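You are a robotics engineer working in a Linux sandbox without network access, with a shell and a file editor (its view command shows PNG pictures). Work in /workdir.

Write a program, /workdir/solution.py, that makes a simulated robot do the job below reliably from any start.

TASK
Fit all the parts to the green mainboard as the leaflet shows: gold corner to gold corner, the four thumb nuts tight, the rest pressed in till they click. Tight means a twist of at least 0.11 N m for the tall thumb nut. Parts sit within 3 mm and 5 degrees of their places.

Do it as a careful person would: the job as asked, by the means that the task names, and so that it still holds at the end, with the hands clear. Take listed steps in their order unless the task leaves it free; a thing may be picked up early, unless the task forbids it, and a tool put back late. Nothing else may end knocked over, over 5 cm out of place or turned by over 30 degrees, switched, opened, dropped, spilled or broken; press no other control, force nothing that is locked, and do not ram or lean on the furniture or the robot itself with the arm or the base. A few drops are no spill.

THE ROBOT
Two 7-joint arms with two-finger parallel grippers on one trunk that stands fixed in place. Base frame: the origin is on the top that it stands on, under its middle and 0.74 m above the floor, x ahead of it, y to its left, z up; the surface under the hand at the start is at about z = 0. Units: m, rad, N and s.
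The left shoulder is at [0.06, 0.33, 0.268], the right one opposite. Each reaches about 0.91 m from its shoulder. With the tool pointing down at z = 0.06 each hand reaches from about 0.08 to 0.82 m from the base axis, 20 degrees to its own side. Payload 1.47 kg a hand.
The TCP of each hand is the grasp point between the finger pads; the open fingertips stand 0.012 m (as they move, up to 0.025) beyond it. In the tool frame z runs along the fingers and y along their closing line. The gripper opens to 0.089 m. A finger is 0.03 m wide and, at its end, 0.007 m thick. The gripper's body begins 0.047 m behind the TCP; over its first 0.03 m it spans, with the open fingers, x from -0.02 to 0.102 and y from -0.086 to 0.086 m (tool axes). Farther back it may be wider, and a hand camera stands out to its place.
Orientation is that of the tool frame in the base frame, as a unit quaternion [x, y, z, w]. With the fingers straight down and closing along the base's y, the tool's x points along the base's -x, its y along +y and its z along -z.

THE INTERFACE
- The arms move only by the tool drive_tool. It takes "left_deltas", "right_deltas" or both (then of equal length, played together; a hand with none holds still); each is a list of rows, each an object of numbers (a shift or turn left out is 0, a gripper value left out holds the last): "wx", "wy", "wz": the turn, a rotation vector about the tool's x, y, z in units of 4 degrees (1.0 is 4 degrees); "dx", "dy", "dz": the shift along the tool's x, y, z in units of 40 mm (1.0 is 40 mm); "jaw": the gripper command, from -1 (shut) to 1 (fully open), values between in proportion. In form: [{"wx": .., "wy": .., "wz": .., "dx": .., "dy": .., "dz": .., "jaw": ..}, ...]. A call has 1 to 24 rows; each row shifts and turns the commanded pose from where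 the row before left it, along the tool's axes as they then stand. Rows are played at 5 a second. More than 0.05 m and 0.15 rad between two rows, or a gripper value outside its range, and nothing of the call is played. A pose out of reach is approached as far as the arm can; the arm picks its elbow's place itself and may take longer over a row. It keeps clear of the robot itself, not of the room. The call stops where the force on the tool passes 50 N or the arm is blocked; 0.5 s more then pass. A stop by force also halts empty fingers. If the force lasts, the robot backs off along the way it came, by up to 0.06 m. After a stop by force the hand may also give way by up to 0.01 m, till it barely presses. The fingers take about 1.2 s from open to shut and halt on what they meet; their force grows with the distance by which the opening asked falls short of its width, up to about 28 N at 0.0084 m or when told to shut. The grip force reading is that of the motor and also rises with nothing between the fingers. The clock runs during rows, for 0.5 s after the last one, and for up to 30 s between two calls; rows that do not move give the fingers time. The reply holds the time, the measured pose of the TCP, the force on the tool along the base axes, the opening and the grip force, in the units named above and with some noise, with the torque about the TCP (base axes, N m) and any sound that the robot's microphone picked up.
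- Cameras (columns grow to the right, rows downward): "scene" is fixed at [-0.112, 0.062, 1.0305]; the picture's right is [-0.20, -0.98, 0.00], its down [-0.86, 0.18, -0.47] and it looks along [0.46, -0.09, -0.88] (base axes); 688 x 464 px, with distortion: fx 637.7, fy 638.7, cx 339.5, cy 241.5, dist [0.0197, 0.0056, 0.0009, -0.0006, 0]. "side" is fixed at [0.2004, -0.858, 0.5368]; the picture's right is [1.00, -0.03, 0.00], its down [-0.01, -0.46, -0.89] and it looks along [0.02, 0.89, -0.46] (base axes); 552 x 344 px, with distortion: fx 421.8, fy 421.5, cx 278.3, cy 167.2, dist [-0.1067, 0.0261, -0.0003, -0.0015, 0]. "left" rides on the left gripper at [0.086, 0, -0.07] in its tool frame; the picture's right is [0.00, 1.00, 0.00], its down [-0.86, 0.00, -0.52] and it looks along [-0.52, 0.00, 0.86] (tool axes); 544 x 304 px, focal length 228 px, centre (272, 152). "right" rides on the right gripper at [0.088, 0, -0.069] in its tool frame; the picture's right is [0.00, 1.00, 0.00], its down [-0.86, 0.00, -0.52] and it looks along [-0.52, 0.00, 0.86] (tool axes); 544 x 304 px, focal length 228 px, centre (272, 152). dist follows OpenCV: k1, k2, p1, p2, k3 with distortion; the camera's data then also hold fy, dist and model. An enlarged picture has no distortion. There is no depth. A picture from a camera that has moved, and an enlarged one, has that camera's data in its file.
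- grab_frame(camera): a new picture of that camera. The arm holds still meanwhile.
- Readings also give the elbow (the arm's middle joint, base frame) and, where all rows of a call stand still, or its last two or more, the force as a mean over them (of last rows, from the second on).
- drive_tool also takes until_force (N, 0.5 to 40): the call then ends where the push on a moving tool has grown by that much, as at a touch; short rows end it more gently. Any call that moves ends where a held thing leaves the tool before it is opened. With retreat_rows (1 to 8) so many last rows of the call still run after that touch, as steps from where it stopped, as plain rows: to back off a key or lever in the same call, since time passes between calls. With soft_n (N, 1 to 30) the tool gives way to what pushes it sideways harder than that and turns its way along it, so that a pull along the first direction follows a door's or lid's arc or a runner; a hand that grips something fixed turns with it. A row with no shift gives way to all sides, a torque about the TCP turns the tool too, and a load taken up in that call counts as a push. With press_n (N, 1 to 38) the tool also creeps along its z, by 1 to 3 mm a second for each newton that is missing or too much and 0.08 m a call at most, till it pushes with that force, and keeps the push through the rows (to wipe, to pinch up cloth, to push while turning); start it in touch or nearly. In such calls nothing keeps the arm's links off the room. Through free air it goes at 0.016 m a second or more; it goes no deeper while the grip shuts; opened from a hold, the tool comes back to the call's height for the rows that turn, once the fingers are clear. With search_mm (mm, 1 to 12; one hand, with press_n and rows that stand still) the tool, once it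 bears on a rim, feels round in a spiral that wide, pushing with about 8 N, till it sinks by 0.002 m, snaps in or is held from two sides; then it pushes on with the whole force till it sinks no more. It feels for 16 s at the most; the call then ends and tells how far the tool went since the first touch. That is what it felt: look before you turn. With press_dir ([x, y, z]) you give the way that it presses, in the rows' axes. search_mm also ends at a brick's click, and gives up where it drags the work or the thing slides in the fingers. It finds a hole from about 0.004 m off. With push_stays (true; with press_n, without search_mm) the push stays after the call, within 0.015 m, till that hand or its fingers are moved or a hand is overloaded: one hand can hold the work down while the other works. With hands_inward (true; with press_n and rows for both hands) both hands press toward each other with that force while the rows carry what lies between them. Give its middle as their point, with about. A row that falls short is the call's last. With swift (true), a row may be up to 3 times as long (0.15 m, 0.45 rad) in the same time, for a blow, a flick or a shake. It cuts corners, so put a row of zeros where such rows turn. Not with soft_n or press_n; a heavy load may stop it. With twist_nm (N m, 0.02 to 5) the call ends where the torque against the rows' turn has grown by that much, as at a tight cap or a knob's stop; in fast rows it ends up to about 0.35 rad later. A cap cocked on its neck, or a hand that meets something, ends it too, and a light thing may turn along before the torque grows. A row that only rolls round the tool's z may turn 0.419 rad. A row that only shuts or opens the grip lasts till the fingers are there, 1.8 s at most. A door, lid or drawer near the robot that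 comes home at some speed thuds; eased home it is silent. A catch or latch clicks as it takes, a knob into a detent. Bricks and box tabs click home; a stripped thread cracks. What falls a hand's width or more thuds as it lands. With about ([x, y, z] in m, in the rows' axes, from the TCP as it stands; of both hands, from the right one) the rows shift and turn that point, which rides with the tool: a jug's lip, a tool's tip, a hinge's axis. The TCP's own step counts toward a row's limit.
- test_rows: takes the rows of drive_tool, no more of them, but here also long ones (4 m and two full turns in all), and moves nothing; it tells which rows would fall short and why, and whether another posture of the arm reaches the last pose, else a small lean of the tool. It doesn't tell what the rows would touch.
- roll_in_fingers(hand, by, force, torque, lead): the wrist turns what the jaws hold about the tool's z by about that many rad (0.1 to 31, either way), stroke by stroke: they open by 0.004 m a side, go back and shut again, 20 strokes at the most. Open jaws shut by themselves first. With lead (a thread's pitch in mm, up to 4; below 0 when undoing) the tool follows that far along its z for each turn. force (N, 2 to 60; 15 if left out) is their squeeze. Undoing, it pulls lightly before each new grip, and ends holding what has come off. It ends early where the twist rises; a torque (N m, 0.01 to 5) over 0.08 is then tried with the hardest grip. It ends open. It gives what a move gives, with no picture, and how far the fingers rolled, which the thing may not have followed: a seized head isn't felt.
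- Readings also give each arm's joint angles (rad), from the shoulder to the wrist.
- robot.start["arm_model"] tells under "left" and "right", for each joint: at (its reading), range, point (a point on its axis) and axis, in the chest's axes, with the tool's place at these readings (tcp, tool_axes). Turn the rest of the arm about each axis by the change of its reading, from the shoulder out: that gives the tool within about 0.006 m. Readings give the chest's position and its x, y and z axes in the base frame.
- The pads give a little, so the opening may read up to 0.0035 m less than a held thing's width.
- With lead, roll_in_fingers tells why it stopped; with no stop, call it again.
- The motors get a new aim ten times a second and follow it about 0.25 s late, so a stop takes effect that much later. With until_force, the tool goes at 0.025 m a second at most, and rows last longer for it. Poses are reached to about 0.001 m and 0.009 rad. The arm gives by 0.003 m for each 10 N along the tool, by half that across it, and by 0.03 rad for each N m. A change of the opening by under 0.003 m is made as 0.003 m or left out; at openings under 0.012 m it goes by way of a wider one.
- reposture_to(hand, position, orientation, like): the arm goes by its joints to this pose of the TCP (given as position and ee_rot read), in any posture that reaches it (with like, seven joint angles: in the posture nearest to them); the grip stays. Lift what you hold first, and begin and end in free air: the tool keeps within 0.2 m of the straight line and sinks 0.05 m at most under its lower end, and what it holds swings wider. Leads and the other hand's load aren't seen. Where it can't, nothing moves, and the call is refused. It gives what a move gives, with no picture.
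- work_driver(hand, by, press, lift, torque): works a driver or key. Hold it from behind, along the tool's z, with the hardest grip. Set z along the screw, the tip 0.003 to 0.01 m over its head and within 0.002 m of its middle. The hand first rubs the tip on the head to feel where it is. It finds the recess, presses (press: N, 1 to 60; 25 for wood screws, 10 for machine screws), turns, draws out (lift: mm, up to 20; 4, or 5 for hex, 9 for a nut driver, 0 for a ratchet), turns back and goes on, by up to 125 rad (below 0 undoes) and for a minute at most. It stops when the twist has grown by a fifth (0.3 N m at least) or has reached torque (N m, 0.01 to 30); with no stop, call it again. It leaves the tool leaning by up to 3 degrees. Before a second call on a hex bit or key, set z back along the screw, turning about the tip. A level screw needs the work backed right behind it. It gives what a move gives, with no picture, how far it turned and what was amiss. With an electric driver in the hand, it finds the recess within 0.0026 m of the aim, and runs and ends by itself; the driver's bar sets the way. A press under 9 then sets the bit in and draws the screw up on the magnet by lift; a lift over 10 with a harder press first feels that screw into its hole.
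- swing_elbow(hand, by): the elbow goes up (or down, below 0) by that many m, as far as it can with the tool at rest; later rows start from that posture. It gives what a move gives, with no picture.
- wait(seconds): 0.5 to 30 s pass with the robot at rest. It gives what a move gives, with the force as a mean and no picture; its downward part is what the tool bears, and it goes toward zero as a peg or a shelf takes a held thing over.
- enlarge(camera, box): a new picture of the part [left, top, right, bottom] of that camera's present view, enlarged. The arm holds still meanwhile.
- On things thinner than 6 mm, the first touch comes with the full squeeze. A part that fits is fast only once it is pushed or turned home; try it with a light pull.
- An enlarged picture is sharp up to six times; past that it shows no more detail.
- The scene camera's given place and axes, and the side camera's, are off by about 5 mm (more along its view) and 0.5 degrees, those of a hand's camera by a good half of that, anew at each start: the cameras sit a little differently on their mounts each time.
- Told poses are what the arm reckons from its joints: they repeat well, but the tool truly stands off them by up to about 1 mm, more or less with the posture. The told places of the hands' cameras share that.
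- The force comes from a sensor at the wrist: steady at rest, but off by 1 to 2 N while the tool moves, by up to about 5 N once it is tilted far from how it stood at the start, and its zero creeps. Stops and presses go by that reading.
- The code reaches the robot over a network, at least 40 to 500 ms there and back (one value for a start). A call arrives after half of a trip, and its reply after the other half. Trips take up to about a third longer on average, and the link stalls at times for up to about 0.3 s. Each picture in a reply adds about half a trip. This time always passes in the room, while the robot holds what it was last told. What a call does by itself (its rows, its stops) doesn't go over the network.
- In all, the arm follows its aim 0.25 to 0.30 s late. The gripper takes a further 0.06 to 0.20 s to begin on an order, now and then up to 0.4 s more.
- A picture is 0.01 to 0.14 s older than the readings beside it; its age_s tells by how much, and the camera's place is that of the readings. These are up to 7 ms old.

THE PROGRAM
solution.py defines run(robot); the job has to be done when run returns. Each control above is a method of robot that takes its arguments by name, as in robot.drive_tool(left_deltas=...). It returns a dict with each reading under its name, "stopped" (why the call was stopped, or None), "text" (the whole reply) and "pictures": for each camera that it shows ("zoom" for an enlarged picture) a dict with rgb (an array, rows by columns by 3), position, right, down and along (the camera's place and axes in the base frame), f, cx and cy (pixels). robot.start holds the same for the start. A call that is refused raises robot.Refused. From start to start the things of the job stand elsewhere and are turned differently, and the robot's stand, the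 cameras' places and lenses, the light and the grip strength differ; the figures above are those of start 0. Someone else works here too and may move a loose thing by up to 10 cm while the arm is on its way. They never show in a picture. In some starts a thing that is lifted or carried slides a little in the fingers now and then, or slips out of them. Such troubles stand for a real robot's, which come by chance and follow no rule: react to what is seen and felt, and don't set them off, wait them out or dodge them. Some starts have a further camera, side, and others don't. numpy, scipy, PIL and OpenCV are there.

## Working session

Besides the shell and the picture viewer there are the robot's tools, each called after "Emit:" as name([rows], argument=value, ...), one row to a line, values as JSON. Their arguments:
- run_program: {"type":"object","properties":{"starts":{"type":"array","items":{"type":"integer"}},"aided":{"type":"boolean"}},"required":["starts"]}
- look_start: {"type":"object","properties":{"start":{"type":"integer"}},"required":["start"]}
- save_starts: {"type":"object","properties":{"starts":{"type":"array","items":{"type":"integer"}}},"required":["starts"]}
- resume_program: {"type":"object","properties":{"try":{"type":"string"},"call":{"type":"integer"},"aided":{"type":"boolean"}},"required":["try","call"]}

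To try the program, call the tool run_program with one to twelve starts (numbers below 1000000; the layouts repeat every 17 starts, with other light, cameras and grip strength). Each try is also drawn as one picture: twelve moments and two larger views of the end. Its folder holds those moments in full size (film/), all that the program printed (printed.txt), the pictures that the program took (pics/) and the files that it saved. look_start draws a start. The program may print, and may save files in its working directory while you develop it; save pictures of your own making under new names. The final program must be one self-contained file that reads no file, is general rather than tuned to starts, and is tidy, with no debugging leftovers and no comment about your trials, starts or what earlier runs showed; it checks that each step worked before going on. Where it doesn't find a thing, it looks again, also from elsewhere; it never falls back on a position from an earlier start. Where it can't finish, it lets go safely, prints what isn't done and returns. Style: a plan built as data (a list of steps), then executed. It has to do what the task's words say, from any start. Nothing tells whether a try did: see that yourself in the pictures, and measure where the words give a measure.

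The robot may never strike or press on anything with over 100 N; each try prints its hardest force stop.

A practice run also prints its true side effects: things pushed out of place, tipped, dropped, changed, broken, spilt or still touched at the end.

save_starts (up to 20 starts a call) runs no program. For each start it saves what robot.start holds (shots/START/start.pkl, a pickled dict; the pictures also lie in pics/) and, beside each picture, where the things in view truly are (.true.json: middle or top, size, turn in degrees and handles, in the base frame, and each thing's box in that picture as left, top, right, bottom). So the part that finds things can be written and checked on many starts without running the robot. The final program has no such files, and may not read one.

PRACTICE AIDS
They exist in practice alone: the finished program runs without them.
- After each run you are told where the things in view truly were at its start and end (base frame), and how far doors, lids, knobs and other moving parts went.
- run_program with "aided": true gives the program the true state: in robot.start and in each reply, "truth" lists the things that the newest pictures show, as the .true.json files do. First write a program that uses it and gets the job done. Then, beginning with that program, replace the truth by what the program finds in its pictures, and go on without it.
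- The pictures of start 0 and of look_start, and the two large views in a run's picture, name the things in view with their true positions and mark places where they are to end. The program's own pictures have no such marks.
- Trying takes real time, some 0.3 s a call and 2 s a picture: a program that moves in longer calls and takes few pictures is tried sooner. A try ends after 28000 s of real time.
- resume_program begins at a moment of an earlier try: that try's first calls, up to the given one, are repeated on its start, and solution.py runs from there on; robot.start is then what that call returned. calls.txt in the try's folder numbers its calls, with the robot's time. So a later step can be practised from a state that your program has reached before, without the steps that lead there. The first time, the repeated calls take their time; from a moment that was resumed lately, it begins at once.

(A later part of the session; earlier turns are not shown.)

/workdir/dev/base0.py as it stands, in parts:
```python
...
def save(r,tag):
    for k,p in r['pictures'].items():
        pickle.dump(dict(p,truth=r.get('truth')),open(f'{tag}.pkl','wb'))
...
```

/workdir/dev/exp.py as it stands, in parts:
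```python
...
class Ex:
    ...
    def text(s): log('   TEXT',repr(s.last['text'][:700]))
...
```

```bash
cd /workdir; ls runs/026_start117 | head; head -c 1500 runs/026_start110/calls.txt; echo; grep -c . runs/026_start110/calls.txt; grep -i -E "roll_in" runs/026_start110/calls.txt | head -8; ls runs/026_start117/pics | wc -l; ls runs/026_start117/pics | tail -5
```

```text
calls.txt
film
film.png
pics
printed.txt
solution.py
1 1.2 s drive_tool
2 2.6 s drive_tool
3 6.2 s reposture_to
4 10.0 s reposture_to
5 10.2 s enlarge
6 14.4 s reposture_to
7 14.6 s enlarge
8 18.5 s reposture_to
9 18.7 s enlarge
10 24.3 s reposture_to
11 24.4 s enlarge
12 28.2 s reposture_to
13 28.3 s enlarge
14 30.5 s reposture_to
15 30.6 s enlarge
16 32.9 s reposture_to
17 35.6 s reposture_to
18 35.8 s enlarge
19 39.8 s reposture_to
20 40.2 s enlarge
21 42.3 s reposture_to
22 42.5 s enlarge
23 46.4 s reposture_to
24 46.5 s enlarge
25 48.6 s reposture_to
26 48.8 s enlarge
27 51.4 s reposture_to
28 53.1 s enlarge
29 53.6 s enlarge
30 53.8 s enlarge
31 54.0 s enlarge
32 54.2 s enlarge
33 54.4 s enlarge
34 54.6 s enlarge
35 55.0 s enlarge
36 55.2 s enlarge
37 87.6 s reposture_to
38 87.7 s enlarge
39 91.3 s reposture_to
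40 92.8 s reposture_to
41 92.9 s enlarge
42 96.6 s reposture_to
43 98.6 s reposture_to
44 99.7 s reposture_to
45 99.8 s enlarge
46 102.7 s reposture_to
47 106.6 s reposture_to
48 106.7 s enlarge
49 110.6 s reposture_to
50 114.1 s reposture_to
51 114.2 s enlarge
52 119.2 s reposture_to
53 119.4 s enlarge
54 121.9 s reposture_to
55 122.0 s enlarge
56 123.9 s reposture_to
57 124.1 s enlarge
58 127.7 s reposture_to
59 127.8 s enlarge
60 134.8 s drive_tool
61 136.4 s reposture_to
62 138.7 s reposture_to
63 141.1 s reposture_to
64 141.2 s enlarge
65 145.9 s drive_tool
66 147.3 s drive_tool
67 148.9 s drive_tool
68 150.4 s drive_tool
69 152.8 s reposture_to
70 153.8 s reposture_to
71 156.1 s reposture_to
72 156.2 s enlarg
1119
257 534.0 s roll_in_fingers
258 605.2 s roll_in_fingers
259 628.7 s roll_in_fingers
260 640.2 s roll_in_fingers
309 784.9 s roll_in_fingers
310 844.5 s roll_in_fingers
311 872.3 s roll_in_fingers
312 884.2 s roll_in_fingers
728
990_zoom.png
991_zoom.json
991_zoom.png
995_zoom.json
995_zoom.png
```

View /workdir/runs/026_start117/film.png

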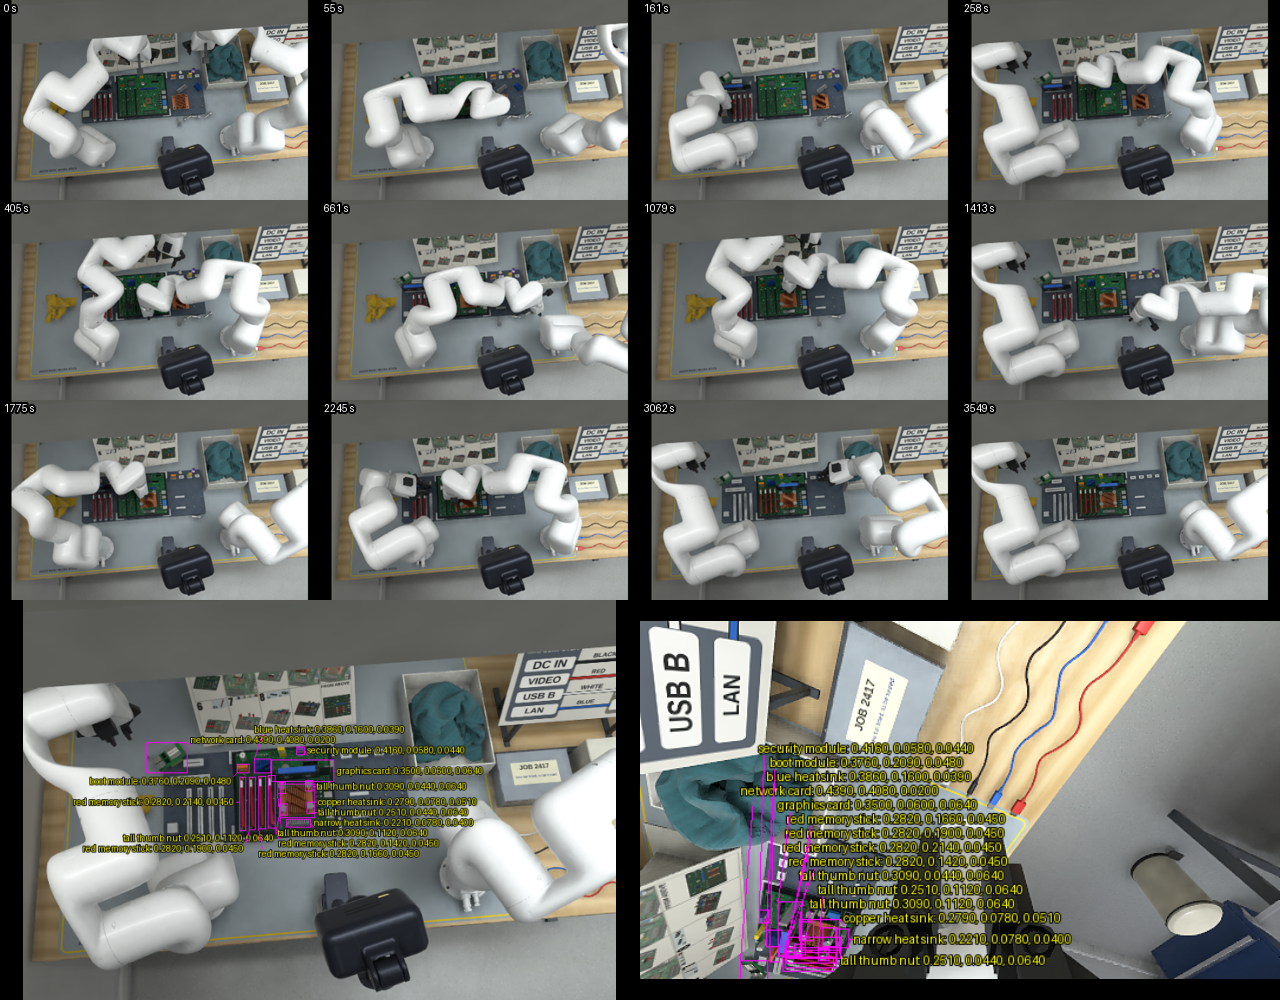

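```bash
cd /workdir; tail -90 runs/026_start117/calls.txt | awk '{printf "%s:%s:%s  ", $1,$2,$4}'; echo; cat src/70_grasps.py 2>/dev/null | head -330; ls src
```

```text
1177:3343.4:enlarge  1178:3347.0:reposture_to  1179:3348.8:reposture_to  1180:3351.5:reposture_to  1181:3351.9:enlarge  1182:3355.0:reposture_to  1183:3358.1:reposture_to  1184:3360.1:reposture_to  1185:3360.4:enlarge  1186:3366.2:reposture_to  1187:3368.8:reposture_to  1188:3371.1:reposture_to  1189:3371.5:enlarge  1190:3373.6:reposture_to  1191:3376.0:reposture_to  1192:3376.3:enlarge  1193:3379.7:reposture_to  1194:3381.9:reposture_to  1195:3384.2:reposture_to  1196:3386.4:reposture_to  1197:3386.7:enlarge  1198:3390.0:reposture_to  1199:3392.3:reposture_to  1200:3394.2:reposture_to  1201:3394.5:enlarge  1202:3396.7:reposture_to  1203:3399.4:reposture_to  1204:3402.0:reposture_to  1205:3404.3:reposture_to  1206:3404.7:enlarge  1207:3409.3:reposture_to  1208:3409.7:enlarge  1209:3413.4:reposture_to  1210:3413.8:enlarge  1211:3416.0:reposture_to  1212:3416.3:enlarge  1213:3419.1:reposture_to  1214:3419.4:enlarge  1215:3421.9:reposture_to  1216:3424.0:reposture_to  1217:3427.6:reposture_to  1218:3428.0:enlarge  1219:3429.8:reposture_to  1220:3433.4:reposture_to  1221:3433.7:enlarge  1222:3437.8:reposture_to  1223:3438.1:enlarge  1224:3442.6:reposture_to  1225:3442.9:enlarge  1226:3447.2:reposture_to  1227:3447.5:enlarge  1228:3450.4:reposture_to  1229:3450.8:enlarge  1230:3454.3:reposture_to  1231:3454.7:enlarge  1232:3458.4:reposture_to  1233:3458.7:enlarge  1234:3464.4:reposture_to  1235:3464.8:enlarge  1236:3471.1:reposture_to  1237:3474.0:reposture_to  1238:3474.4:enlarge  1239:3478.7:reposture_to  1240:3479.0:enlarge  1241:3482.6:reposture_to  1242:3482.9:enlarge  1243:3488.6:reposture_to  1244:3492.1:reposture_to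  1245:3492.3:enlarge  1246:3497.3:reposture_to  1247:3497.6:enlarge  1248:3502.3:reposture_to  1249:3504.7:reposture_to  1250:3505.1:enlarge  1251:3510.8:reposture_to  1252:3513.7:reposture_to  1253:3514.1:enlarge  1254:3519.1:reposture_to  1255:3519.4:enlarge  1256:3522.7:reposture_to  1257:3523.2:enlarge  1258:3528.3:reposture_to  1259:3531.7:reposture_to  1260:3532.1:enlarge  1261:3536.9:reposture_to  1262:3537.3:enlarge  1263:3541.8:reposture_to  1264:3543.4:reposture_to  1265:3543.7:enlarge  1266:3549.3:reposture_to  
# ---------------------------------------------------------------------------
# Choosing how to hold a part
# ---------------------------------------------------------------------------

MOST_LEAN = {"lay": 16, "press": 16, "click": 46, "screw": 46}
HAND_OVER_COST, MOVING_COST = 3.0, 8.5


@dataclass(eq=False)
class Approach:
    """Grasps that share one attitude R of the tool, in the part's frame.

    The part takes up the span between the jaws; if they come askew it may turn and give way
    down to the least width. For each grasp there is the TCP's place, the cost of its weakness,
    and how far off the part's upright axis the pads bear.
    """
    R: np.ndarray
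    span: float
    least: float
    places: np.ndarray
    costs: np.ndarray
    levers: np.ndarray

    @property
    def askew(self):
        return self.span > self.least + 0.01

    @property
    def likeliest(self):
        return pose(self.R, self.places[self.costs.argmin()])

    def feelers(self, width, which):
        """For each of these grasps, the points of the fingers that are likeliest to meet something."""
        return self.places[which, None] + finger_points(width) @ self.R.T


@dataclass
class Grasp:
    """G is the tool's pose in the part's frame.

    For each of the sites that it was chosen for, it has the arm's posture and the opening
    with which the jaws come or go.
    """
    cost: float
    hand: Hand
    approach: Approach
    G: np.ndarray
    sites: list
    joints: list
    openings: list

    @property
    def span(self):
        return self.approach.span


def lean(R):
    """The angle of the tool's z from straight down."""
    return np.degrees(np.arccos(np.clip(-R[2, 2], -1, 1)))


def opening_for(span, margin):
    return float(np.clip(span + 2 * margin, 12.4, FULL_OPENING))


@lru_cache(None)
def finger_points(width):
    w, t = width / 2, tip(width)
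    return np.vstack([lattice(np.linspace(-PAD_HALF, PAD_HALF, 5), [-w - 7, -w, w, w + 7], [t]),
                      lattice([-PAD_HALF, PAD_HALF], [-w - 3.5, w + 3.5], t - np.array([8, 18, 30, 41])),
                      lattice([-8, 8], [-w - 13.5, w + 13.5], [t - 8])])


def flat_approaches(kind, solid, axis, skew):
    """The approaches to one pair of faces of a solid, from all round, turned by the skew."""
    grip = Shape([solid])
    plane, half = np.delete(np.eye(3), axis, 0), np.delete(grip.half[0], axis)
    edge, across = (half < 1) | [grip.round[0], False], np.eye(3)[axis] * grip.half[0]
    face = lattice(*([0.0] if is_edge else np.linspace(-h, h, 21) for h, is_edge in zip(half, edge)))
    inside = np.where(edge, 99, half - np.abs(face)).min(1)
    steps = np.clip(half / 5, 1.0, 6.0)
    tips = lattice(*(s * np.arange(-((h + 17) // s), (h + 17) // s + 1) for h, s in zip(half, steps)))
    y = skew[:, axis]
    span, face = 2 * np.abs(y) @ grip.half[0], grip.mid[0] + face @ plane
    tips, t = grip.mid[0] + tips @ plane @ skew.T, tip(span)
    pads = lattice(np.linspace(-1, 1, 6) * (PAD_HALF + 1.5), [-span / 2 - 1, span / 2 + 1],
                   t + 1.5 - np.r_[0:30:2.5, 30:70:7])
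    for angle in np.radians(np.arange(0, 360, 15)):
        z = skew @ (np.cos(angle) * plane[0] + np.sin(angle) * plane[1])
        R = np.stack([np.cross(y, z), y, z], 1)
        depth, aside = ((tips @ e)[:, None] - face @ e for e in (z, R[:, 0]))
        within = np.minimum(np.minimum(depth, 41 - depth) - abs(across @ z),
                            PAD_HALF - np.abs(aside) - abs(across @ R[:, 0]))
        bite = 2 * np.minimum(within, inside).max(1)
        keep = np.flatnonzero((bite > 2.9) & (depth.max(1) < t + 40))
        keep = keep[kind.body.nearness((tips[keep] - t * z)[:, None] + pads @ R.T, 1.0).min(1) > 0.9]
        share = (within[keep] > 0) / (within[keep] > 0).sum(1, keepdims=True)
        middle = share @ face
        spread = np.sqrt(np.abs(share @ dot(face, face) - dot(middle, middle))) + 1
        costs = ((5.5 / bite[keep]) ** 2 + np.abs(dot(share, aside[keep])) / 40 + dot(share, depth[keep]) / 20
                 + kind.mass * length(middle - kind.body.centre) / spread)
        if len(keep):
            yield Approach(R, span, grip.extent[axis], tips[keep] - t * z, costs, length(middle[:, :2]))


@lru_cache(None)
def approaches(kind, askew=0):
    """All the ways to hold a part of this kind, with the jaws square or so many degrees askew."""
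    found = []
    for rank, (solid, axis) in enumerate(kind.grips):
        spins = [rotation(Z, a) for a in range(0, 180 if solid[7] else 1, 15)]
        axes = [e for e in np.delete(np.eye(3), axis, 0) if not (solid[7] and e[2])]
        skews = [rotation(e, a) for e in axes for a in (-askew, askew)] if askew else [np.eye(3)]
        flat = [a for skew in skews for a in flat_approaches(kind, solid, axis, skew)]
        for a, S in itertools.product(flat, spins):
            spun = replace(a, places=(a.places @ S.T).astype(np.float32), costs=a.costs + 0.15 * rank)
            found += [replace(spun, R=S @ a.R @ rotation(Z, flip)) for flip in (0, 180)]
    return found


def crowding(fixed, loose=3.0):
    """The cost of passing at these gaps by things that are fixed and by things that can yield."""
    cost = 0.25 * np.maximum(2.5 - fixed, 0) ** 2 + 0.2 * np.maximum(3 - loose, 0) ** 2
    return np.where((fixed > 0.2) & (loose > -4), cost + 3 * np.maximum(1 - fixed, 0), np.inf)


class Site:
    """A pose T of a part, and what it costs to have the fingers round the part there."""

    def __init__(self, bench, parts, T, margins, arms):
        self.parts, self.T, self.margins, self.arms, self.estimates = parts, T, margins, arms, {}
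        self.fixed = bench.obstacles(parts + bench.loose())
        self.loose = [(p.kind.body, p.pose) for p in bench.loose() if p not in parts]

    def reach(self, hand, G, opening):
        """The hand's posture for the grasp G and its cost, if it can come there."""
        T, partner = self.T @ G, hand.other.shoulder
        found = hand.posture(T, tool=NO_TOOL, partner=partner)
        hover = T @ shift(z=-STANDOFF)
        if found and hand.gate(hover, found[0], -T[:3, 2], gripper(opening).balls, partner):
            return found[0], found[1] / 2
        return None, np.inf

    def arm(self, hand, approach):
        """About what the hand's posture costs for any of the approach's grasps."""
        key = (hand, *(self.T[:3, :3] @ approach.R + 0.00123).round(2).ravel())
        if key not in self.arms:
            opening = opening_for(approach.span, self.margins[0])
            self.arms[key] = self.reach(hand, approach.likeliest, opening)[1]
        return self.arms[key]

    def rough(self, approach, which=slice(None)):
        """A quick estimate of the cost for each of these grasps of the approach."""
        if approach not in self.estimates:
            up = self.T[2, :3]
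            lowest = (gripper(approach.span).wire @ (up @ approach.R)).min()
            self.estimates[approach] = costs = crowding(self.T[2, 3] + approach.places @ up + lowest)
            above = np.isfinite(costs)
            if above.any():
                opening = opening_for(approach.span, self.margins[-1])
                points = apply(self.T, approach.feelers(opening, above))
                costs[above] += crowding(*(nearness(points, things, 3.0).min(1)
                                           for things in (self.fixed, self.loose)))
        return self.estimates[approach][which]

    def cost(self, width, T):
        fixed = gap(gripper(width), T, self.fixed)
        return float(crowding(fixed, gap(gripper(width), T, self.loose) if fixed > 0 else 0))

    def exact(self, G, span):
        """The cost of the grasp G with the opening that suits it best, and that opening."""
        T, best = self.T @ G, (np.inf, 0.0)
        shut = self.cost(span, T)
        for rank, margin in enumerate(self.margins):
            opening, cost, tightness = opening_for(span, margin), shut, 0.4 * rank ** 2
            for back in (0, 15, 40):
                if cost + tightness < best[0]:
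                    cost = max(cost, self.cost(opening, T @ shift(z=-back)))
            best = min(best, (cost + tightness, opening))
        return best


class Sharing:
    """What it costs to have the fingers round a part that the other hand holds too, by G."""

    def __init__(self, G, span):
        self.G, self.span = G, span

    def reach(self, hand, G, opening):
        return None, 0.0

    def arm(self, hand, approach):
        """The cost of the two grippers' bodies being close."""
        body = gripper(20).balls[:, 2] < -60
        own, other = (moved_balls(T, gripper(20))[body] for T in (approach.likeliest, self.G))
        room = apart(own[:, :3], own[:, 3], other[:, :3], other[:, 3])
        return max(30 - room, 0) / 20 if room > 0 else np.inf

    def rough(self, approach, which):
        gaps = (nearness(approach.feelers(approach.span + own, which),
                         [(fingers(self.span + 10 - own), self.G)], 4.0).min(1) for own in (0, 10))
        return crowding(np.minimum(*gaps) - 1)

    def exact(self, G, span):
        least, holds = 4.0, ((G, span), (self.G, self.span))
        for back, ((A, a), (B, b)) in itertools.product((0, 20), (holds, holds[::-1])):
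            if least > 1:
                least = gap(gripper(opening_for(a, 5)), A @ shift(z=-back), [(gripper(b), B)], least)
        return float(crowding(least - 1)), opening_for(span, 5)


def grasping(hand, approach, costs, sites):
    """The option of using one of the approach's grasps at all of these sites."""
    for site in sites:
        yield costs.min()
        costs = costs + site.arm(hand, approach)
        yield costs.min()
        which = np.flatnonzero(costs < costs.min() + 6)
        which = which[::1 + len(which) // 150] if isinstance(site, Sharing) else which
        before, costs = costs, np.full(len(costs), np.inf)
        costs[which] = before[which] + site.rough(approach, which)

    def in_full(i):
        G, cost, openings = pose(approach.R, approach.places[i]), costs[i], []
        for site in sites:
            yield cost
            extra, opening = site.exact(G, approach.span)
            cost, openings = cost + extra, openings + [opening]
        yield cost
        joints, efforts = zip(*(site.reach(hand, G, opening) for site, opening in zip(sites, openings)))
        if sum(efforts) < np.inf:
            yield Grasp(cost, hand, approach, G, sites, joints, openings)

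    yield from best_first(in_full(i) for i in np.argsort(costs)[:6])


def seats(bench, step):
    """The poses in which the part is in its place."""
    ways = step.kind.symmetry or 12
    return [bench.board @ shift(*step.seat) @ turn(Z, 360 * k / ways) for k in range(ways)]


def seat_sites(bench, parts, step):
    arms = {}
    return [Site(bench, parts, T, (4.5, 2.5), arms) for T in seats(bench, step)]


def seating_costs(approach, step, leeway=0):
    """What each of the approach's grasps costs for putting the part into its socket.

    Under a push, a part tips easily if the jaws close along its plug.
    """
    angle = lean(approach.R)
    tipping = 3 * abs(approach.R[:, 1] @ step.kind.blade) * (step.fastening == "click")
    return approach.costs + approach.levers / 12 + tipping + (
        (angle / 30) ** 2 if angle < MOST_LEAN[step.fastening] + leeway else np.inf)


def upright_grasps(hand, step, sites):
    """For each depth, the best upright grasps with which the hand can seat the part, and their costs."""
    for a in approaches(step.kind):
        if lean(a.R) < 1:
            site = min(sites, key=lambda s: s.arm(hand, a))
            costs = seating_costs(a, step) + site.rough(a) + site.arm(hand, a)
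            depths = a.places[:, 2].round(1)
            for depth in np.unique(depths[costs < costs.min() + 2])[::-2]:
                i = np.where(depths == depth, costs, np.inf).argmin()
                yield costs[i], Sharing(pose(a.R, a.places[i]), a.span)


def plan_pick(bench, parts, step):
    """The best grasp for picking one of the parts up, so that one hand or the other can seat it.

    Failing that, it is a grasp with which to move the part to a better place.
    The more has gone wrong with a part, the more chance has a say, so that it is not just repeated.
    """
    sites = [Site(bench, [part], part.pose, (6.0, 3.5, 2.0), {}) for part in parts]
    sockets = seat_sites(bench, parts, step)
    moving_cost = MOVING_COST + 3 * max(part.moves for part in parts)
    takers = lru_cache(None)(lambda hand: list(upright_grasps(hand.other, step, sockets)))

    def passing(hand, site, a, costs):
        yield costs.min()
        yield from best_first(grasping(hand, a, costs + cost, [site, sharing])
                              for cost, sharing in takers(hand)
                              if abs(a.R[:, 1] @ sharing.G[:3, 1]) % 0.999 < 0.01)

    def picking(site, a):
        troubles = site.parts[0].misses + site.parts[0].moves
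        base = 0.8 * (lean(site.T[:3, :3] @ a.R) / 45) ** 2 + troubles * (0.2 + 0.8 * bench.rng.random())
        direct, indirect, moving = (base + costs for costs in (
            seating_costs(a, step), a.costs + HAND_OVER_COST, a.costs + moving_cost))
        cheapest = moving if a.askew else np.minimum(direct, indirect)
        yield cheapest.min()
        yield (cheapest + site.rough(a)).min()
        options = [grasping(hand, a, moving, [site]) for hand in bench.hands]
        for hand in bench.hands * (not a.askew):
            options += [grasping(hand, a, direct, [site, socket]) for socket in sockets]
            options += [passing(hand, site, a, indirect)]
        yield from best_first(options)

    def coming(askew):
        extra = askew / 20
        yield (moving_cost + extra) * (askew > 0)
        yield from best_first(picking(site, replace(a, costs=a.costs + extra))
                              for site in sites for a in approaches(step.kind, askew)
                              if lean(site.T[:3, :3] @ a.R) < 76)

    return choose(map(coming, (0, 12, 24, 36)), moving_cost + 15 + 8 * min(p.misses for p in parts))


def plan_seating(hand, step):
    """How the hand can seat its part as it holds it now, if it can."""
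    G = inverse(hand.hold)
    held = Approach(G[:3, :3], hand.span, hand.span, G[None, :3, 3], np.zeros(1), np.zeros(1))
    return choose(grasping(hand, held, seating_costs(held, step, 8), [site])
                  for site in seat_sites(hand.bench, [hand.held], step))


def plan_taking(giver, step):
    """The best grasp with which the other hand can take the part over and seat it."""
    sharing, sites = Sharing(inverse(giver.hold), giver.span), seat_sites(giver.bench, [giver.held], step)
    return choose(grasping(giver.other, a, seating_costs(a, step), [sharing, site])
                  for a in approaches(step.kind) if lean(a.R) < MOST_LEAN[step.fastening] for site in sites)
00_head.py
10_geometry.py
20_arm.py
30_vision.py
40_models.py
50_hands.py
60_looking.py
62_survey.py
64_finding.py
70_grasps.py
80_handling.py
85_fitting.py
90_run.py
```

```bash
cd /workdir; python - <<'E'
from PIL import Image, ImageDraw
import glob,os
fs=sorted(glob.glob('runs/026_start117/pics/*.png'),key=lambda f:int(os.path.basename(f).split('_')[0]))
sel=[f for f in fs if int(os.path.basename(f).split('_')[0])>=1140][:24]
W=Image.new('RGB',(1600,1200))
for i,f in enumerate(sel[:16]):
    im=Image.open(f).convert('RGB'); im.thumbnail((400,300)); ImageDraw.Draw(im).text((3,3),os.path.basename(f),fill=(255,255,0)); W.paste(im,((i%4)*400,(i//4)*300))
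W.save('v/a.png')
E
awk '$1>1080 && $1<1180 {printf "%s:%s:%s  ", $1,$2,$4}' runs/026_start117/calls.txt; cat src/64_finding.py
```

```text
1081:3114.7:reposture_to  1082:3115.0:enlarge  1083:3118.4:reposture_to  1084:3118.7:enlarge  1085:3124.9:reposture_to  1086:3128.5:reposture_to  1087:3128.8:enlarge  1088:3133.9:reposture_to  1089:3134.2:enlarge  1090:3139.0:reposture_to  1091:3141.4:reposture_to  1092:3141.7:enlarge  1093:3148.3:reposture_to  1094:3151.1:reposture_to  1095:3151.4:enlarge  1096:3156.2:reposture_to  1097:3156.5:enlarge  1098:3161.9:reposture_to  1099:3163.6:reposture_to  1100:3163.9:enlarge  1101:3167.3:reposture_to  1102:3170.7:reposture_to  1103:3171.0:enlarge  1104:3175.9:reposture_to  1105:3176.2:enlarge  1106:3180.8:reposture_to  1107:3182.6:reposture_to  1108:3183.0:enlarge  1109:3189.0:reposture_to  1110:3191.8:reposture_to  1111:3192.1:enlarge  1112:3197.0:reposture_to  1113:3197.3:enlarge  1114:3202.6:reposture_to  1115:3204.2:reposture_to  1116:3204.5:enlarge  1117:3210.0:reposture_to  1118:3210.3:enlarge  1119:3216.7:reposture_to  1120:3219.6:reposture_to  1121:3219.9:enlarge  1122:3224.3:reposture_to  1123:3224.7:enlarge  1124:3228.4:reposture_to  1125:3228.7:enlarge  1126:3235.8:reposture_to  1127:3236.1:enlarge  1128:3244.5:reposture_to  1129:3245.1:enlarge  1130:3248.6:reposture_to  1131:3249.0:enlarge  1132:3253.8:reposture_to  1133:3254.2:enlarge  1134:3258.3:reposture_to  1135:3260.1:reposture_to  1136:3260.4:enlarge  1137:3265.8:reposture_to  1138:3266.2:enlarge  1139:3272.8:reposture_to  1140:3273.1:enlarge  1141:3277.4:reposture_to  1142:3277.8:enlarge  1143:3281.6:reposture_to  1144:3281.9:enlarge  1145:3285.9:reposture_to  1146:3286.2:enlarge  1147:3291.6:reposture_to  1148:3294.9:reposture_to  1149:3295.3:enlarge  1150:3300.0:reposture_to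  1151:3300.3:enlarge  1152:3304.1:reposture_to  1153:3306.9:reposture_to  1154:3307.2:enlarge  1155:3313.8:reposture_to  1156:3314.1:enlarge  1157:3319.8:reposture_to  1158:3321.5:reposture_to  1159:3321.8:enlarge  1160:3324.1:reposture_to  1161:3324.4:enlarge  1162:3325.0:enlarge  1163:3325.5:enlarge  1164:3326.0:enlarge  1165:3326.6:enlarge  1166:3327.0:enlarge  1167:3327.4:enlarge  1168:3327.9:enlarge  1169:3328.4:enlarge  1170:3331.3:reposture_to  1171:3331.6:enlarge  1172:3334.2:reposture_to  1173:3334.6:enlarge  1174:3337.4:reposture_to  1175:3340.0:reposture_to  1176:3343.1:reposture_to  1177:3343.4:enlarge  1178:3347.0:reposture_to  1179:3348.8:reposture_to  # ---------------------------------------------------------------------------
# Finding the parts
# ---------------------------------------------------------------------------

NEAR_SPOTS = [(x, y) for x in (-300, -100, 100, 300) for y in (-120, 100)]
FAR_SPOTS = [(x, y) for x in (-500, -300, -100, 100, 300, 500) for y in (-300, -120, 100, 300)
             if (x, y) not in NEAR_SPOTS]
HIGHEST_REST = 90.0
CERTAIN, SURE, FAIR, PLAUSIBLE = 0.47, 0.38, 0.31, 0.25


def best_sighting(bench, kind, charts, doubtful):
    """The merit and the pose of the likeliest part of this kind on the charts."""
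    shape, others = kind.shape, bench.things(doubtful)
    places = [(score, T, chart) for chart in charts
              if (chart.layer(kind.colour) > 0).sum() * chart.pitch ** 2 > 0.04 * shape.radius ** 2
              for score, T in chart.search(shape, shift(*chart.centre[:2], 10) @ kind.stances(False), 3)]
    tried, best, excerpt = [], (0.0, None), lru_cache(3)(Chart.excerpt)
    for _, T, chart in sorted(places, key=lambda place: -place[0]):
        centre, view = apply(T, shape.centre), chart.view
        if len(tried) == 28:
            break
        if sum(length(centre - p) < 12 for p in tried) >= 4 or bench.fooled(kind, centre):
            continue
        tried.append(centre)
        T = shift(*view.cast(centre, centre[2] - 10 + bench.level(centre)) - centre) @ T
        T = fit(shape, T, [view], (3, 3, 1, 12, 12, 6), (2.5, 1.5, 1.0, 0.6), most=120)
        T = raised(bench, kind, T, view)
        if not impossible(bench, kind, T, [p for p in bench.parts if p not in doubtful]):
            view = excerpt(chart)
            score = merit(shape, T, [view], others) * Tracing(view, shape, T, others, 300).balance(T)
            best = max(best, (score, T), key=lambda item: item[0])
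    return best


def clash(kind, T, part):
    """Whether a part of this kind at T would take the room of the known part."""
    points = apply(inverse(part.pose) @ T, kind.body.balls[:, :3])
    return (part.kind.body.distance(points) < 2).mean() > 0.3


def sunk(bench, kind, T):
    """How deep a part of this kind at T would be in the bench or the mat."""
    wire = apply(inverse(bench.board) @ T, kind.body.wire)
    on_mat = MAT.distance(wire * [1, 1, 0] + 5 * Z) < -3
    return max((MAT.high[2] * on_mat - wire[:, 2]).max(), 0)


def raised(bench, kind, T, view):
    """The pose T, moved toward the camera till the part is out of the bench and the mat."""
    sight = unit(view.eye - apply(T, kind.shape.centre))
    return shift(*sight / max(sight[2], 0.5) * sunk(bench, kind, T)) @ T


def impossible(bench, kind, T, parts):
    """Whether a part of this kind at T would be in the board, a holder or one of the parts."""
    local = inverse(bench.board) @ T
    wire, inside = apply(local, kind.body.wire), apply(local, kind.body.balls[:, :3])
    return (TRAY.distance(wire).min() < -2.5 or (BOARD.distance(inside) < 0).mean() > 0.3
            or HOLDERS.distance(apply(local, kind.body.centre)) < 1
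            or any(clash(kind, T, part) for part in parts))


def backdrop(bench, on_board, doubtful):
    """The known things whose colours and edges must not be taken for those of a missing part."""
    shapes = [COMPONENTS] if on_board else [BOARD, TRAY]
    shapes += [PEDESTAL] * (bench.missing(PROCESSOR) == 0)
    return ([(LEAFLET_RIM if shape is LEAFLET else shape, T) for shape, T in bench.things(doubtful)
             if shape not in (BOARD, TRAY, MAT, PEDESTAL, HOLDERS)]
            + [(shape, bench.board) for shape in shapes])


def scan(bench, views, least, on_board=False):
    """Add those of the missing parts that the pictures show at least so clearly.

    Grey parts are told by their edges alone, so the edges of the mat and its holders are left out.
    A part may be found where one of a kind that is harder to tell was thought to be. As the
    beeper is much like a nut's head, only the very clear nuts come before it.
    """
    @lru_cache(1)
    def charts(pitch, grey):
        known = [(shape, bench.board) for shape in (MAT, TRAY, HOLDERS) if grey]
        return [Chart(view, looked_at(view, 20), 170, pitch, known) for view in views]

    for rank, kind in enumerate([*KINDS, NUT]):
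        while bench.missing(kind) > 0:
            doubtful = [part for part in bench.loose() if part.kind in KINDS[rank + 1:]]
            things, grey = backdrop(bench, on_board, doubtful), kind.colour in ("metal", "white")
            covered = [chart.cover(things) for chart in charts(kind.pitch, grey)]
            score, T = best_sighting(bench, kind, covered, doubtful)
            say('SIGHT', kind.name, f'{score:.2f}', '' if T is None else bf(T))  # DEV
            if score < (CERTAIN if KINDS[rank:] == [NUT, BEEPER] else least):
                break
            new = Part(kind, T)
            ousted = [part for part in doubtful if clash(part.kind, part.pose, new)]
            bench.parts = [part for part in bench.parts if part not in ousted] + [new]


def survey(bench, spots=NEAR_SPOTS):
    """Look from above: forget the parts that have gone, and add those that are missing."""
    for hand in bench.hands:
        hand.stand_by()
    views = [photograph(bench, None, apply(bench.board, (*at, 10)), 300) for at in spots]
    for part in bench.loose():
        shape, others = part.kind.shape, bench.things([part])
        view = max(views, key=lambda v: judge(shape, part.pose, [v], others)[2])
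        T = fit(shape, part.pose, [view], (2, 2, 1, 3, 3, 3), others=others)
        if judge(shape, T, [view], others)[2] > 0.6 and merit(shape, T, [view], others) < PLAUSIBLE:
            bench.parts.remove(part)
    scan(bench, views, SURE)
    return views


def sweep(bench, spots, done, on_board=False, views=None):
    """Look over these spots with the hands' cameras, till done says that it is enough."""
    for at in spots:
        if done():
            break
        point = apply(bench.board, (*at, 20))
        hand = nearer_hand(bench, point)
        with suppress(Setback):
            hand.other.stand_by()
            view = look(hand, point + 50 * np.array([X, Y, -X, -Y]), 200, slant=12)
            scan(bench, [view], SURE, on_board)
            if views is not None:
                views.append(view)


def nearer_hand(bench, point):
    return bench.hands[int(point[1] < 0)]


def overview(bench):
    """A picture of the whole bench, and which of its pixels show neither an arm nor a known part."""
    for hand in bench.hands:
        hand.stand_by()
    view = photograph(bench, None)
    free = np.ones(view.rgb.shape[:2], np.uint8)
    for part in bench.parts:
        corners = view.project(apply(part.pose, part.kind.body.wire))
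        cv2.fillConvexPoly(free, cv2.convexHull(corners.round().astype(np.int32)), 0)
    for hand in bench.hands:
        for centre, radius in zip(*hand.balls(hand.joints)):
            pixel = view.project(centre).astype(int).tolist()
            cv2.circle(free, pixel, int(1.2 * radius * view.scale(centre)), 0, -1)
    return view, cv2.erode(free, SQUARE, iterations=2) > 0


def changes(before, after):
    """The patches in which two overviews differ by more than a soft shadow, as arrays of pixels."""
    old, new = (cv2.GaussianBlur(view.rgb, (0, 0), 0.7) for view, _ in (before, after))
    exposure = np.median((old + 1.0) / (new + 1.0), (0, 1))
    new = np.clip(new * exposure + 0.5, 0, 255).astype(np.uint8)
    change = new - np.clip(new, cv2.erode(old, SQUARE), cv2.dilate(old, SQUARE)).astype(np.int16)
    change = np.clip(change + 128, 0, 255).astype(np.uint8)
    changed = (cv2.absdiff(change, cv2.medianBlur(change, 61)).max(-1) > 9) & before[1] & after[1]
    count, labels = cv2.connectedComponents(cv2.dilate(changed.astype(np.uint8), SQUARE, iterations=2))
    sizes = np.bincount(labels[changed], minlength=count)
    return [np.argwhere(changed & (labels == k)) for k in np.flatnonzero(sizes > 12)]


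def surface_at(bench, view, pixel):
    """The point of the bench, or of a known thing on it, that the picture shows at this pixel."""
    ahead = view.eye + view.T[:3, :3] @ np.r_[(pixel - view.c) / view.f, 1]
    points = np.array([view.cast(ahead, z) for z in range(150, 0, -4)])
    return points[np.r_[np.flatnonzero(nearness(points, bench.things(), 5.0) < 4), -1][0]]


def follow_changes(bench, kind, trace):
    """Take a lost part to be where the bench looks other than before, and likest to that part."""
    view, _ = now = overview(bench)
    size = np.mean(np.prod(kind.shape.extent) / kind.shape.extent)
    best = (0.15 + 0.1 * sum(k is kind for k, _ in bench.mirages), None)
    for patch in changes(bench.overview, now):
        point = surface_at(bench, view, patch.mean(0)[::-1]) + 4 * Z
        share = len(patch) / view.scale(point) ** 2 / size
        colour = min(0.25 + 2 * likeness(view.hsv[tuple(patch.T)], kind.colour).mean(), 1)
        score = colour * min(share / 0.5, 1, 2 / share) / (1 + length(point - trace) / 400)
        say('CHANGE', kind.name, f'{score:.2f} {share:.2f} {colour:.2f}', bf(pose(None, point)))  # DEV
        if point[2] < HIGHEST_REST and not bench.fooled(kind, point):
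            best = max(best, (score, point), key=lambda item: item[0])
    if best[1] is not None:
        T = kind.stances(False)[0]
        bench.parts.append(Part(kind, shift(*best[1] - apply(T, kind.shape.centre)) @ T))


def search(bench, done):
    """Look for missing parts, ever wider and closer, till done says that it is enough."""
    traces, bench.traces = bench.traces, []
    sweep(bench, [apply(inverse(bench.board), point)[:2] for _, point in traces], done, on_board=True)
    for kind, point in traces:
        if bench.overview and bench.missing(kind) > 0:
            follow_changes(bench, kind, point)
    if done():
        return
    views = survey(bench)

    def hidden_share(at):
        points = apply(bench.board, lattice(range(-90, 91, 30), range(-60, 61, 30), [10]) + (*at, 0))
        return 1 - np.any([view.shows(points, [(KEEP_OUT, np.eye(4))]) for view in views], 0).mean()

    spots = sorted(((x, y) for x in (300, 150, 0, -150, -300) for y in (-160, -20, 120)),
                   key=lambda at: -hidden_share(at))
    for stage in (lambda: sweep(bench, [at for at in spots if hidden_share(at) > 0.1], done, views=views),
                  lambda: scan(bench, views, FAIR), lambda: scan(bench, views, SURE, True),
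                  lambda: sweep(bench, spots, done, on_board=True), lambda: scan(bench, views, PLAUSIBLE),
                  lambda: survey(bench, FAR_SPOTS), lambda: sweep(bench, FAR_SPOTS, done)):
        if not done():
            stage()
    if not done():
        bench.traces, bench.mirages = (bench.mirages + traces)[:3], []


def meeting_point(views, points):
    """Where the two lines of sight through the points come closest, and by how much they miss."""
    a, b = (unit(point - view.eye) for view, point in zip(views, points))
    between, cosine = views[1].eye - views[0].eye, a @ b
    near = views[0].eye + a * (between @ (a - cosine * b)) / (1 - cosine ** 2)
    far = views[1].eye + b * (between @ (cosine * a - b)) / (1 - cosine ** 2)
    return (near + far) / 2, np.linalg.norm(near - far)


def guesses(part, views, wide):
    """Poses near the part's own that two pictures suggest, the best first; if wide, at any tilt."""
    kind, centre = part.kind, part.centre
    charts = [Chart(view, centre, kind.shape.radius + 30, 0.85 * kind.pitch) for view in views[:2]]
    found = []
    for T in [*kind.stances(True), *map(pose, Rotation.random(1500, len(views)).as_matrix()[:1500 * wide])]:
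        T = shift(*centre - apply(T, kind.shape.centre)) @ T
        for (first, A), (second, B) in itertools.product(*(
                chart.places(kind.shape, T, 1 + (kind in (NUT, MEMORY)), 60) for chart in charts)):
            point, miss = meeting_point(views[:2], [apply(P, kind.shape.centre) for P in (A, B)])
            score = first + second - 0.025 * miss - 0.004 * np.linalg.norm(point - centre)
            found.append((score, shift(*point - centre) @ T))
    return [T for _, T in sorted(found, key=lambda item: -item[0])]


def colour_guesses(part, views, rng, count=3000):
    """Poses at any tilt near the part's own that put its colours where the pictures have them.

    In each round the best tenth of the poses live on, with copies that are jolted ever less.
    """
    shape = part.kind.shape
    points, names, normals = (column[:150] for column in shape.skin)
    colours = sorted(set(names))
    maps = [cv2.GaussianBlur(np.dstack([likeness(view.hsv, colour) for colour in colours]), (0, 0),
                             view.scale(part.centre)) for view in views]
    which = (names[:, None] == colours) * 1.0
    R, at = Rotation.random(count, len(views)), part.centre + rng.normal(0, 12, (count, 3))
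    for jolt in np.geomspace(1, 0.15, 9):
        turned = R.as_matrix().swapaxes(1, 2)
        P, good, whole = (points - shape.centre) @ turned + at[:, None], 0.3, 1.0
        for view, layers in zip(views, maps):
            facing = np.maximum(dot(normals @ turned, unit(view.eye - P)), 0)
            seen = sample(layers, view.project(P)).reshape(count, -1, len(colours))
            good, whole = good + (seen * which * facing[..., None]).sum(1), whole + facing @ which
        best = np.argsort(0.004 * length(at - part.centre) - np.log(good / whole).mean(1))
        best = np.tile(best[:count // 10], 10)
        noise = jolt * rng.normal(size=(2, count, 3)) * (np.arange(count) >= count // 10)[:, None]
        R, at = Rotation.from_rotvec(0.2 * noise[0]) * R[best], at[best] + 8 * noise[1]
    return [pose(R[i].as_matrix(), at[i]) @ shift(*-shape.centre) for i in range(count // 10)]


def polish(shape, T, views, others, rng, spread=(2.2, 2.2, 2.2, 4, 4, 4), patience=14, pivot=None):
    """Jolt a fitted pose out of false rests, such as one fin further on; its merit and pose."""
    best, left = (merit(shape, T, views, others), T), patience
    pivot = T @ shift(*shape.centre) if pivot is None else pivot
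    reaches = (2.5, 1.5, 0.8, 0.5)[max(spread[:3]) < 4:]
    while left:
        v = 1.5 * rng.normal(size=6) * spread * np.repeat([1, np.pi / 180], 3) * (rng.random(6) < 0.45)
        jolted = pivot @ step_pose(v) @ inverse(pivot) @ best[1]
        T = fit(shape, jolted, views, spread, reaches, others, pivot, 120)
        back = apply(T, shape.wire[::9]) - apply(best[1], shape.wire[::9])
        score = merit(shape, T, views, others) if np.abs(back).max() > 0.5 else 0
        left = patience if score > best[0] + 0.01 else left - 1
        best = max(best, (score, T), key=lambda item: item[0])
    return best


def marked_way(kind, T, views, others):
    """Of the poses that look like T, the one that has the kind's coloured mark where it is seen."""
    if kind.guises == 1:
        return T
    mark = Shape(kind.solids[-1:])

    def agreement(P):
        points = [apply(P, mark.patches(apply(inverse(P), view.eye), 40)[0]) for view in views]
        seen = np.concatenate([view.looks(p, mark.colour[0])[view.shows(p, others)]
                               for view, p in zip(views, points)])
        return (seen.sum() + 1) / (len(seen) + 3)

    return max((T @ turn(Z, 360 * k / kind.guises) for k in range(kind.guises)), key=agreement)


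def pinpoint(bench, part, views, settled=(), enough=1.0, wide=False):
    """Set the part's pose as the pictures have it, and tell how well they bear it out.

    It cannot be where a settled part is. A first fit that is good enough ends the search.
    A holder hides the beeper's plug, but keeps it square with the board.
    """
    kind, others = part.kind, bench.things([part])

    def rated(T):
        moved = length(apply(T, kind.shape.centre) - part.centre)
        likely = min(1.0, 1.1 - moved / 100) * np.clip(1.25 - sunk(bench, kind, T) / 10, 0, 1)
        if impossible(bench, kind, T, settled):
            return 0.0, T
        return merit(kind.shape, T, views, others) * likely, T

    def tried(T):
        reaches = (2.5, 2, 1.3, 0.8, 0.5)
        return rated(fit(kind.shape, T, views, (3, 3, 3, 10, 10, 10), reaches, others, most=120))

    def distinct(poses, most):
        kept = []
        for T in poses:
            if len(kept) < most and not any(clash(kind, T, p) for p in settled) and all(
                    angle_between(T, S) > 14 or distance(T, S) > 8 for S in kept):
                kept.append(T)
        return kept

    results = [tried(part.pose)]
    if results[0][0] < enough:
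        starts = distinct(guesses(part, views, wide)[:150], 14)
        if len(views) > 2:
            starts += distinct(colour_guesses(part, views, bench.rng), 5)
        results = sorted(results + [tried(T) for T in starts], key=lambda result: -result[0])
    rivals = [T for score, T in results if score >= 0.85 * results[0][0]]
    rivals = rivals[:1] + [T for T in rivals if T[:3, 2] @ rivals[0][:3, 2] < 0.9][:2]
    results += [rated(polish(kind.shape, T, views, others, bench.rng)[1]) for T in rivals]
    best = max(results, key=lambda result: result[0])[1]
    seconds = [best @ twin for twin in (*kind.twins, *[turn(Z, 180)] * (kind.symmetry == 1))]
    seconds += [raised(bench, kind, best, view) for view in views if sunk(bench, kind, best) > 2.5]
    results += [rated(polish(kind.shape, tried(T)[1], views, others, bench.rng)[1]) for T in seconds]
    score, T = max(results, key=lambda result: result[0])
    say('PIN', kind.name, np.array([r[0] for r in results[:6]]), f'-> {score:.2f}', bf(T))  # DEV
    if score > kind.least:
        local = inverse(bench.board) @ T
        if kind is BEEPER and local[2, 2] > 0.9 and HOLDERS.distance(local[:3, 3]) < 2:
            T = T @ turn(Z, -np.degrees(np.arctan2(local[1, 0], local[0, 0])))
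        part.pose = fit(kind.shape, marked_way(kind, T, views, others), views, (1, 1, 1, 4, 4, 4),
                        (0.6, 0.4, 0.35), others, most=400)
    return score


def examine(hand, part):
    """Take a close look at a loose part and at those next to it.

    The more often the fingers have missed it, the clearer it has to be seen.
    """
    bench, views, score = hand.bench, [], 0.0
    size, least = 2 * part.kind.shape.radius + 70, part.kind.least + 0.04 * part.misses
    for slant in (20, 35, 45, 30):
        target = apply(part.pose, shuffled(part.kind.body.wire)[:30])
        try:
            views.insert(0, look(hand, target, size, views, slant, [part]))
        except Setback:
            part.misses += 1
            if part.misses > 2:
                bench.lose(part, mirage=True)
            raise
        if len(views) > 1:
            score = pinpoint(bench, part, views, enough=0.62 if len(views) > 2 else 1.0,
                             wide=len(views) > 2 and score < CERTAIN)
        if len(views) > 2 and not least - 0.08 < score < least + 0.13:
            break
    if score <= least:
        bench.lose(part, mirage=True)
        raise Setback(f"the {part.kind.name} is not where it was seen")
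    settled = [part]
    for other in bench.loose():
        if other is not part and gap(other.kind.body, other.pose, [(part.kind.body, part.pose)], 35) < 35:
            if judge(other.kind.shape, other.pose, views, bench.things([other]))[2] > 0.4:
                if pinpoint(bench, other, views, settled, enough=0.5) > other.kind.least:
                    settled.append(other)
```

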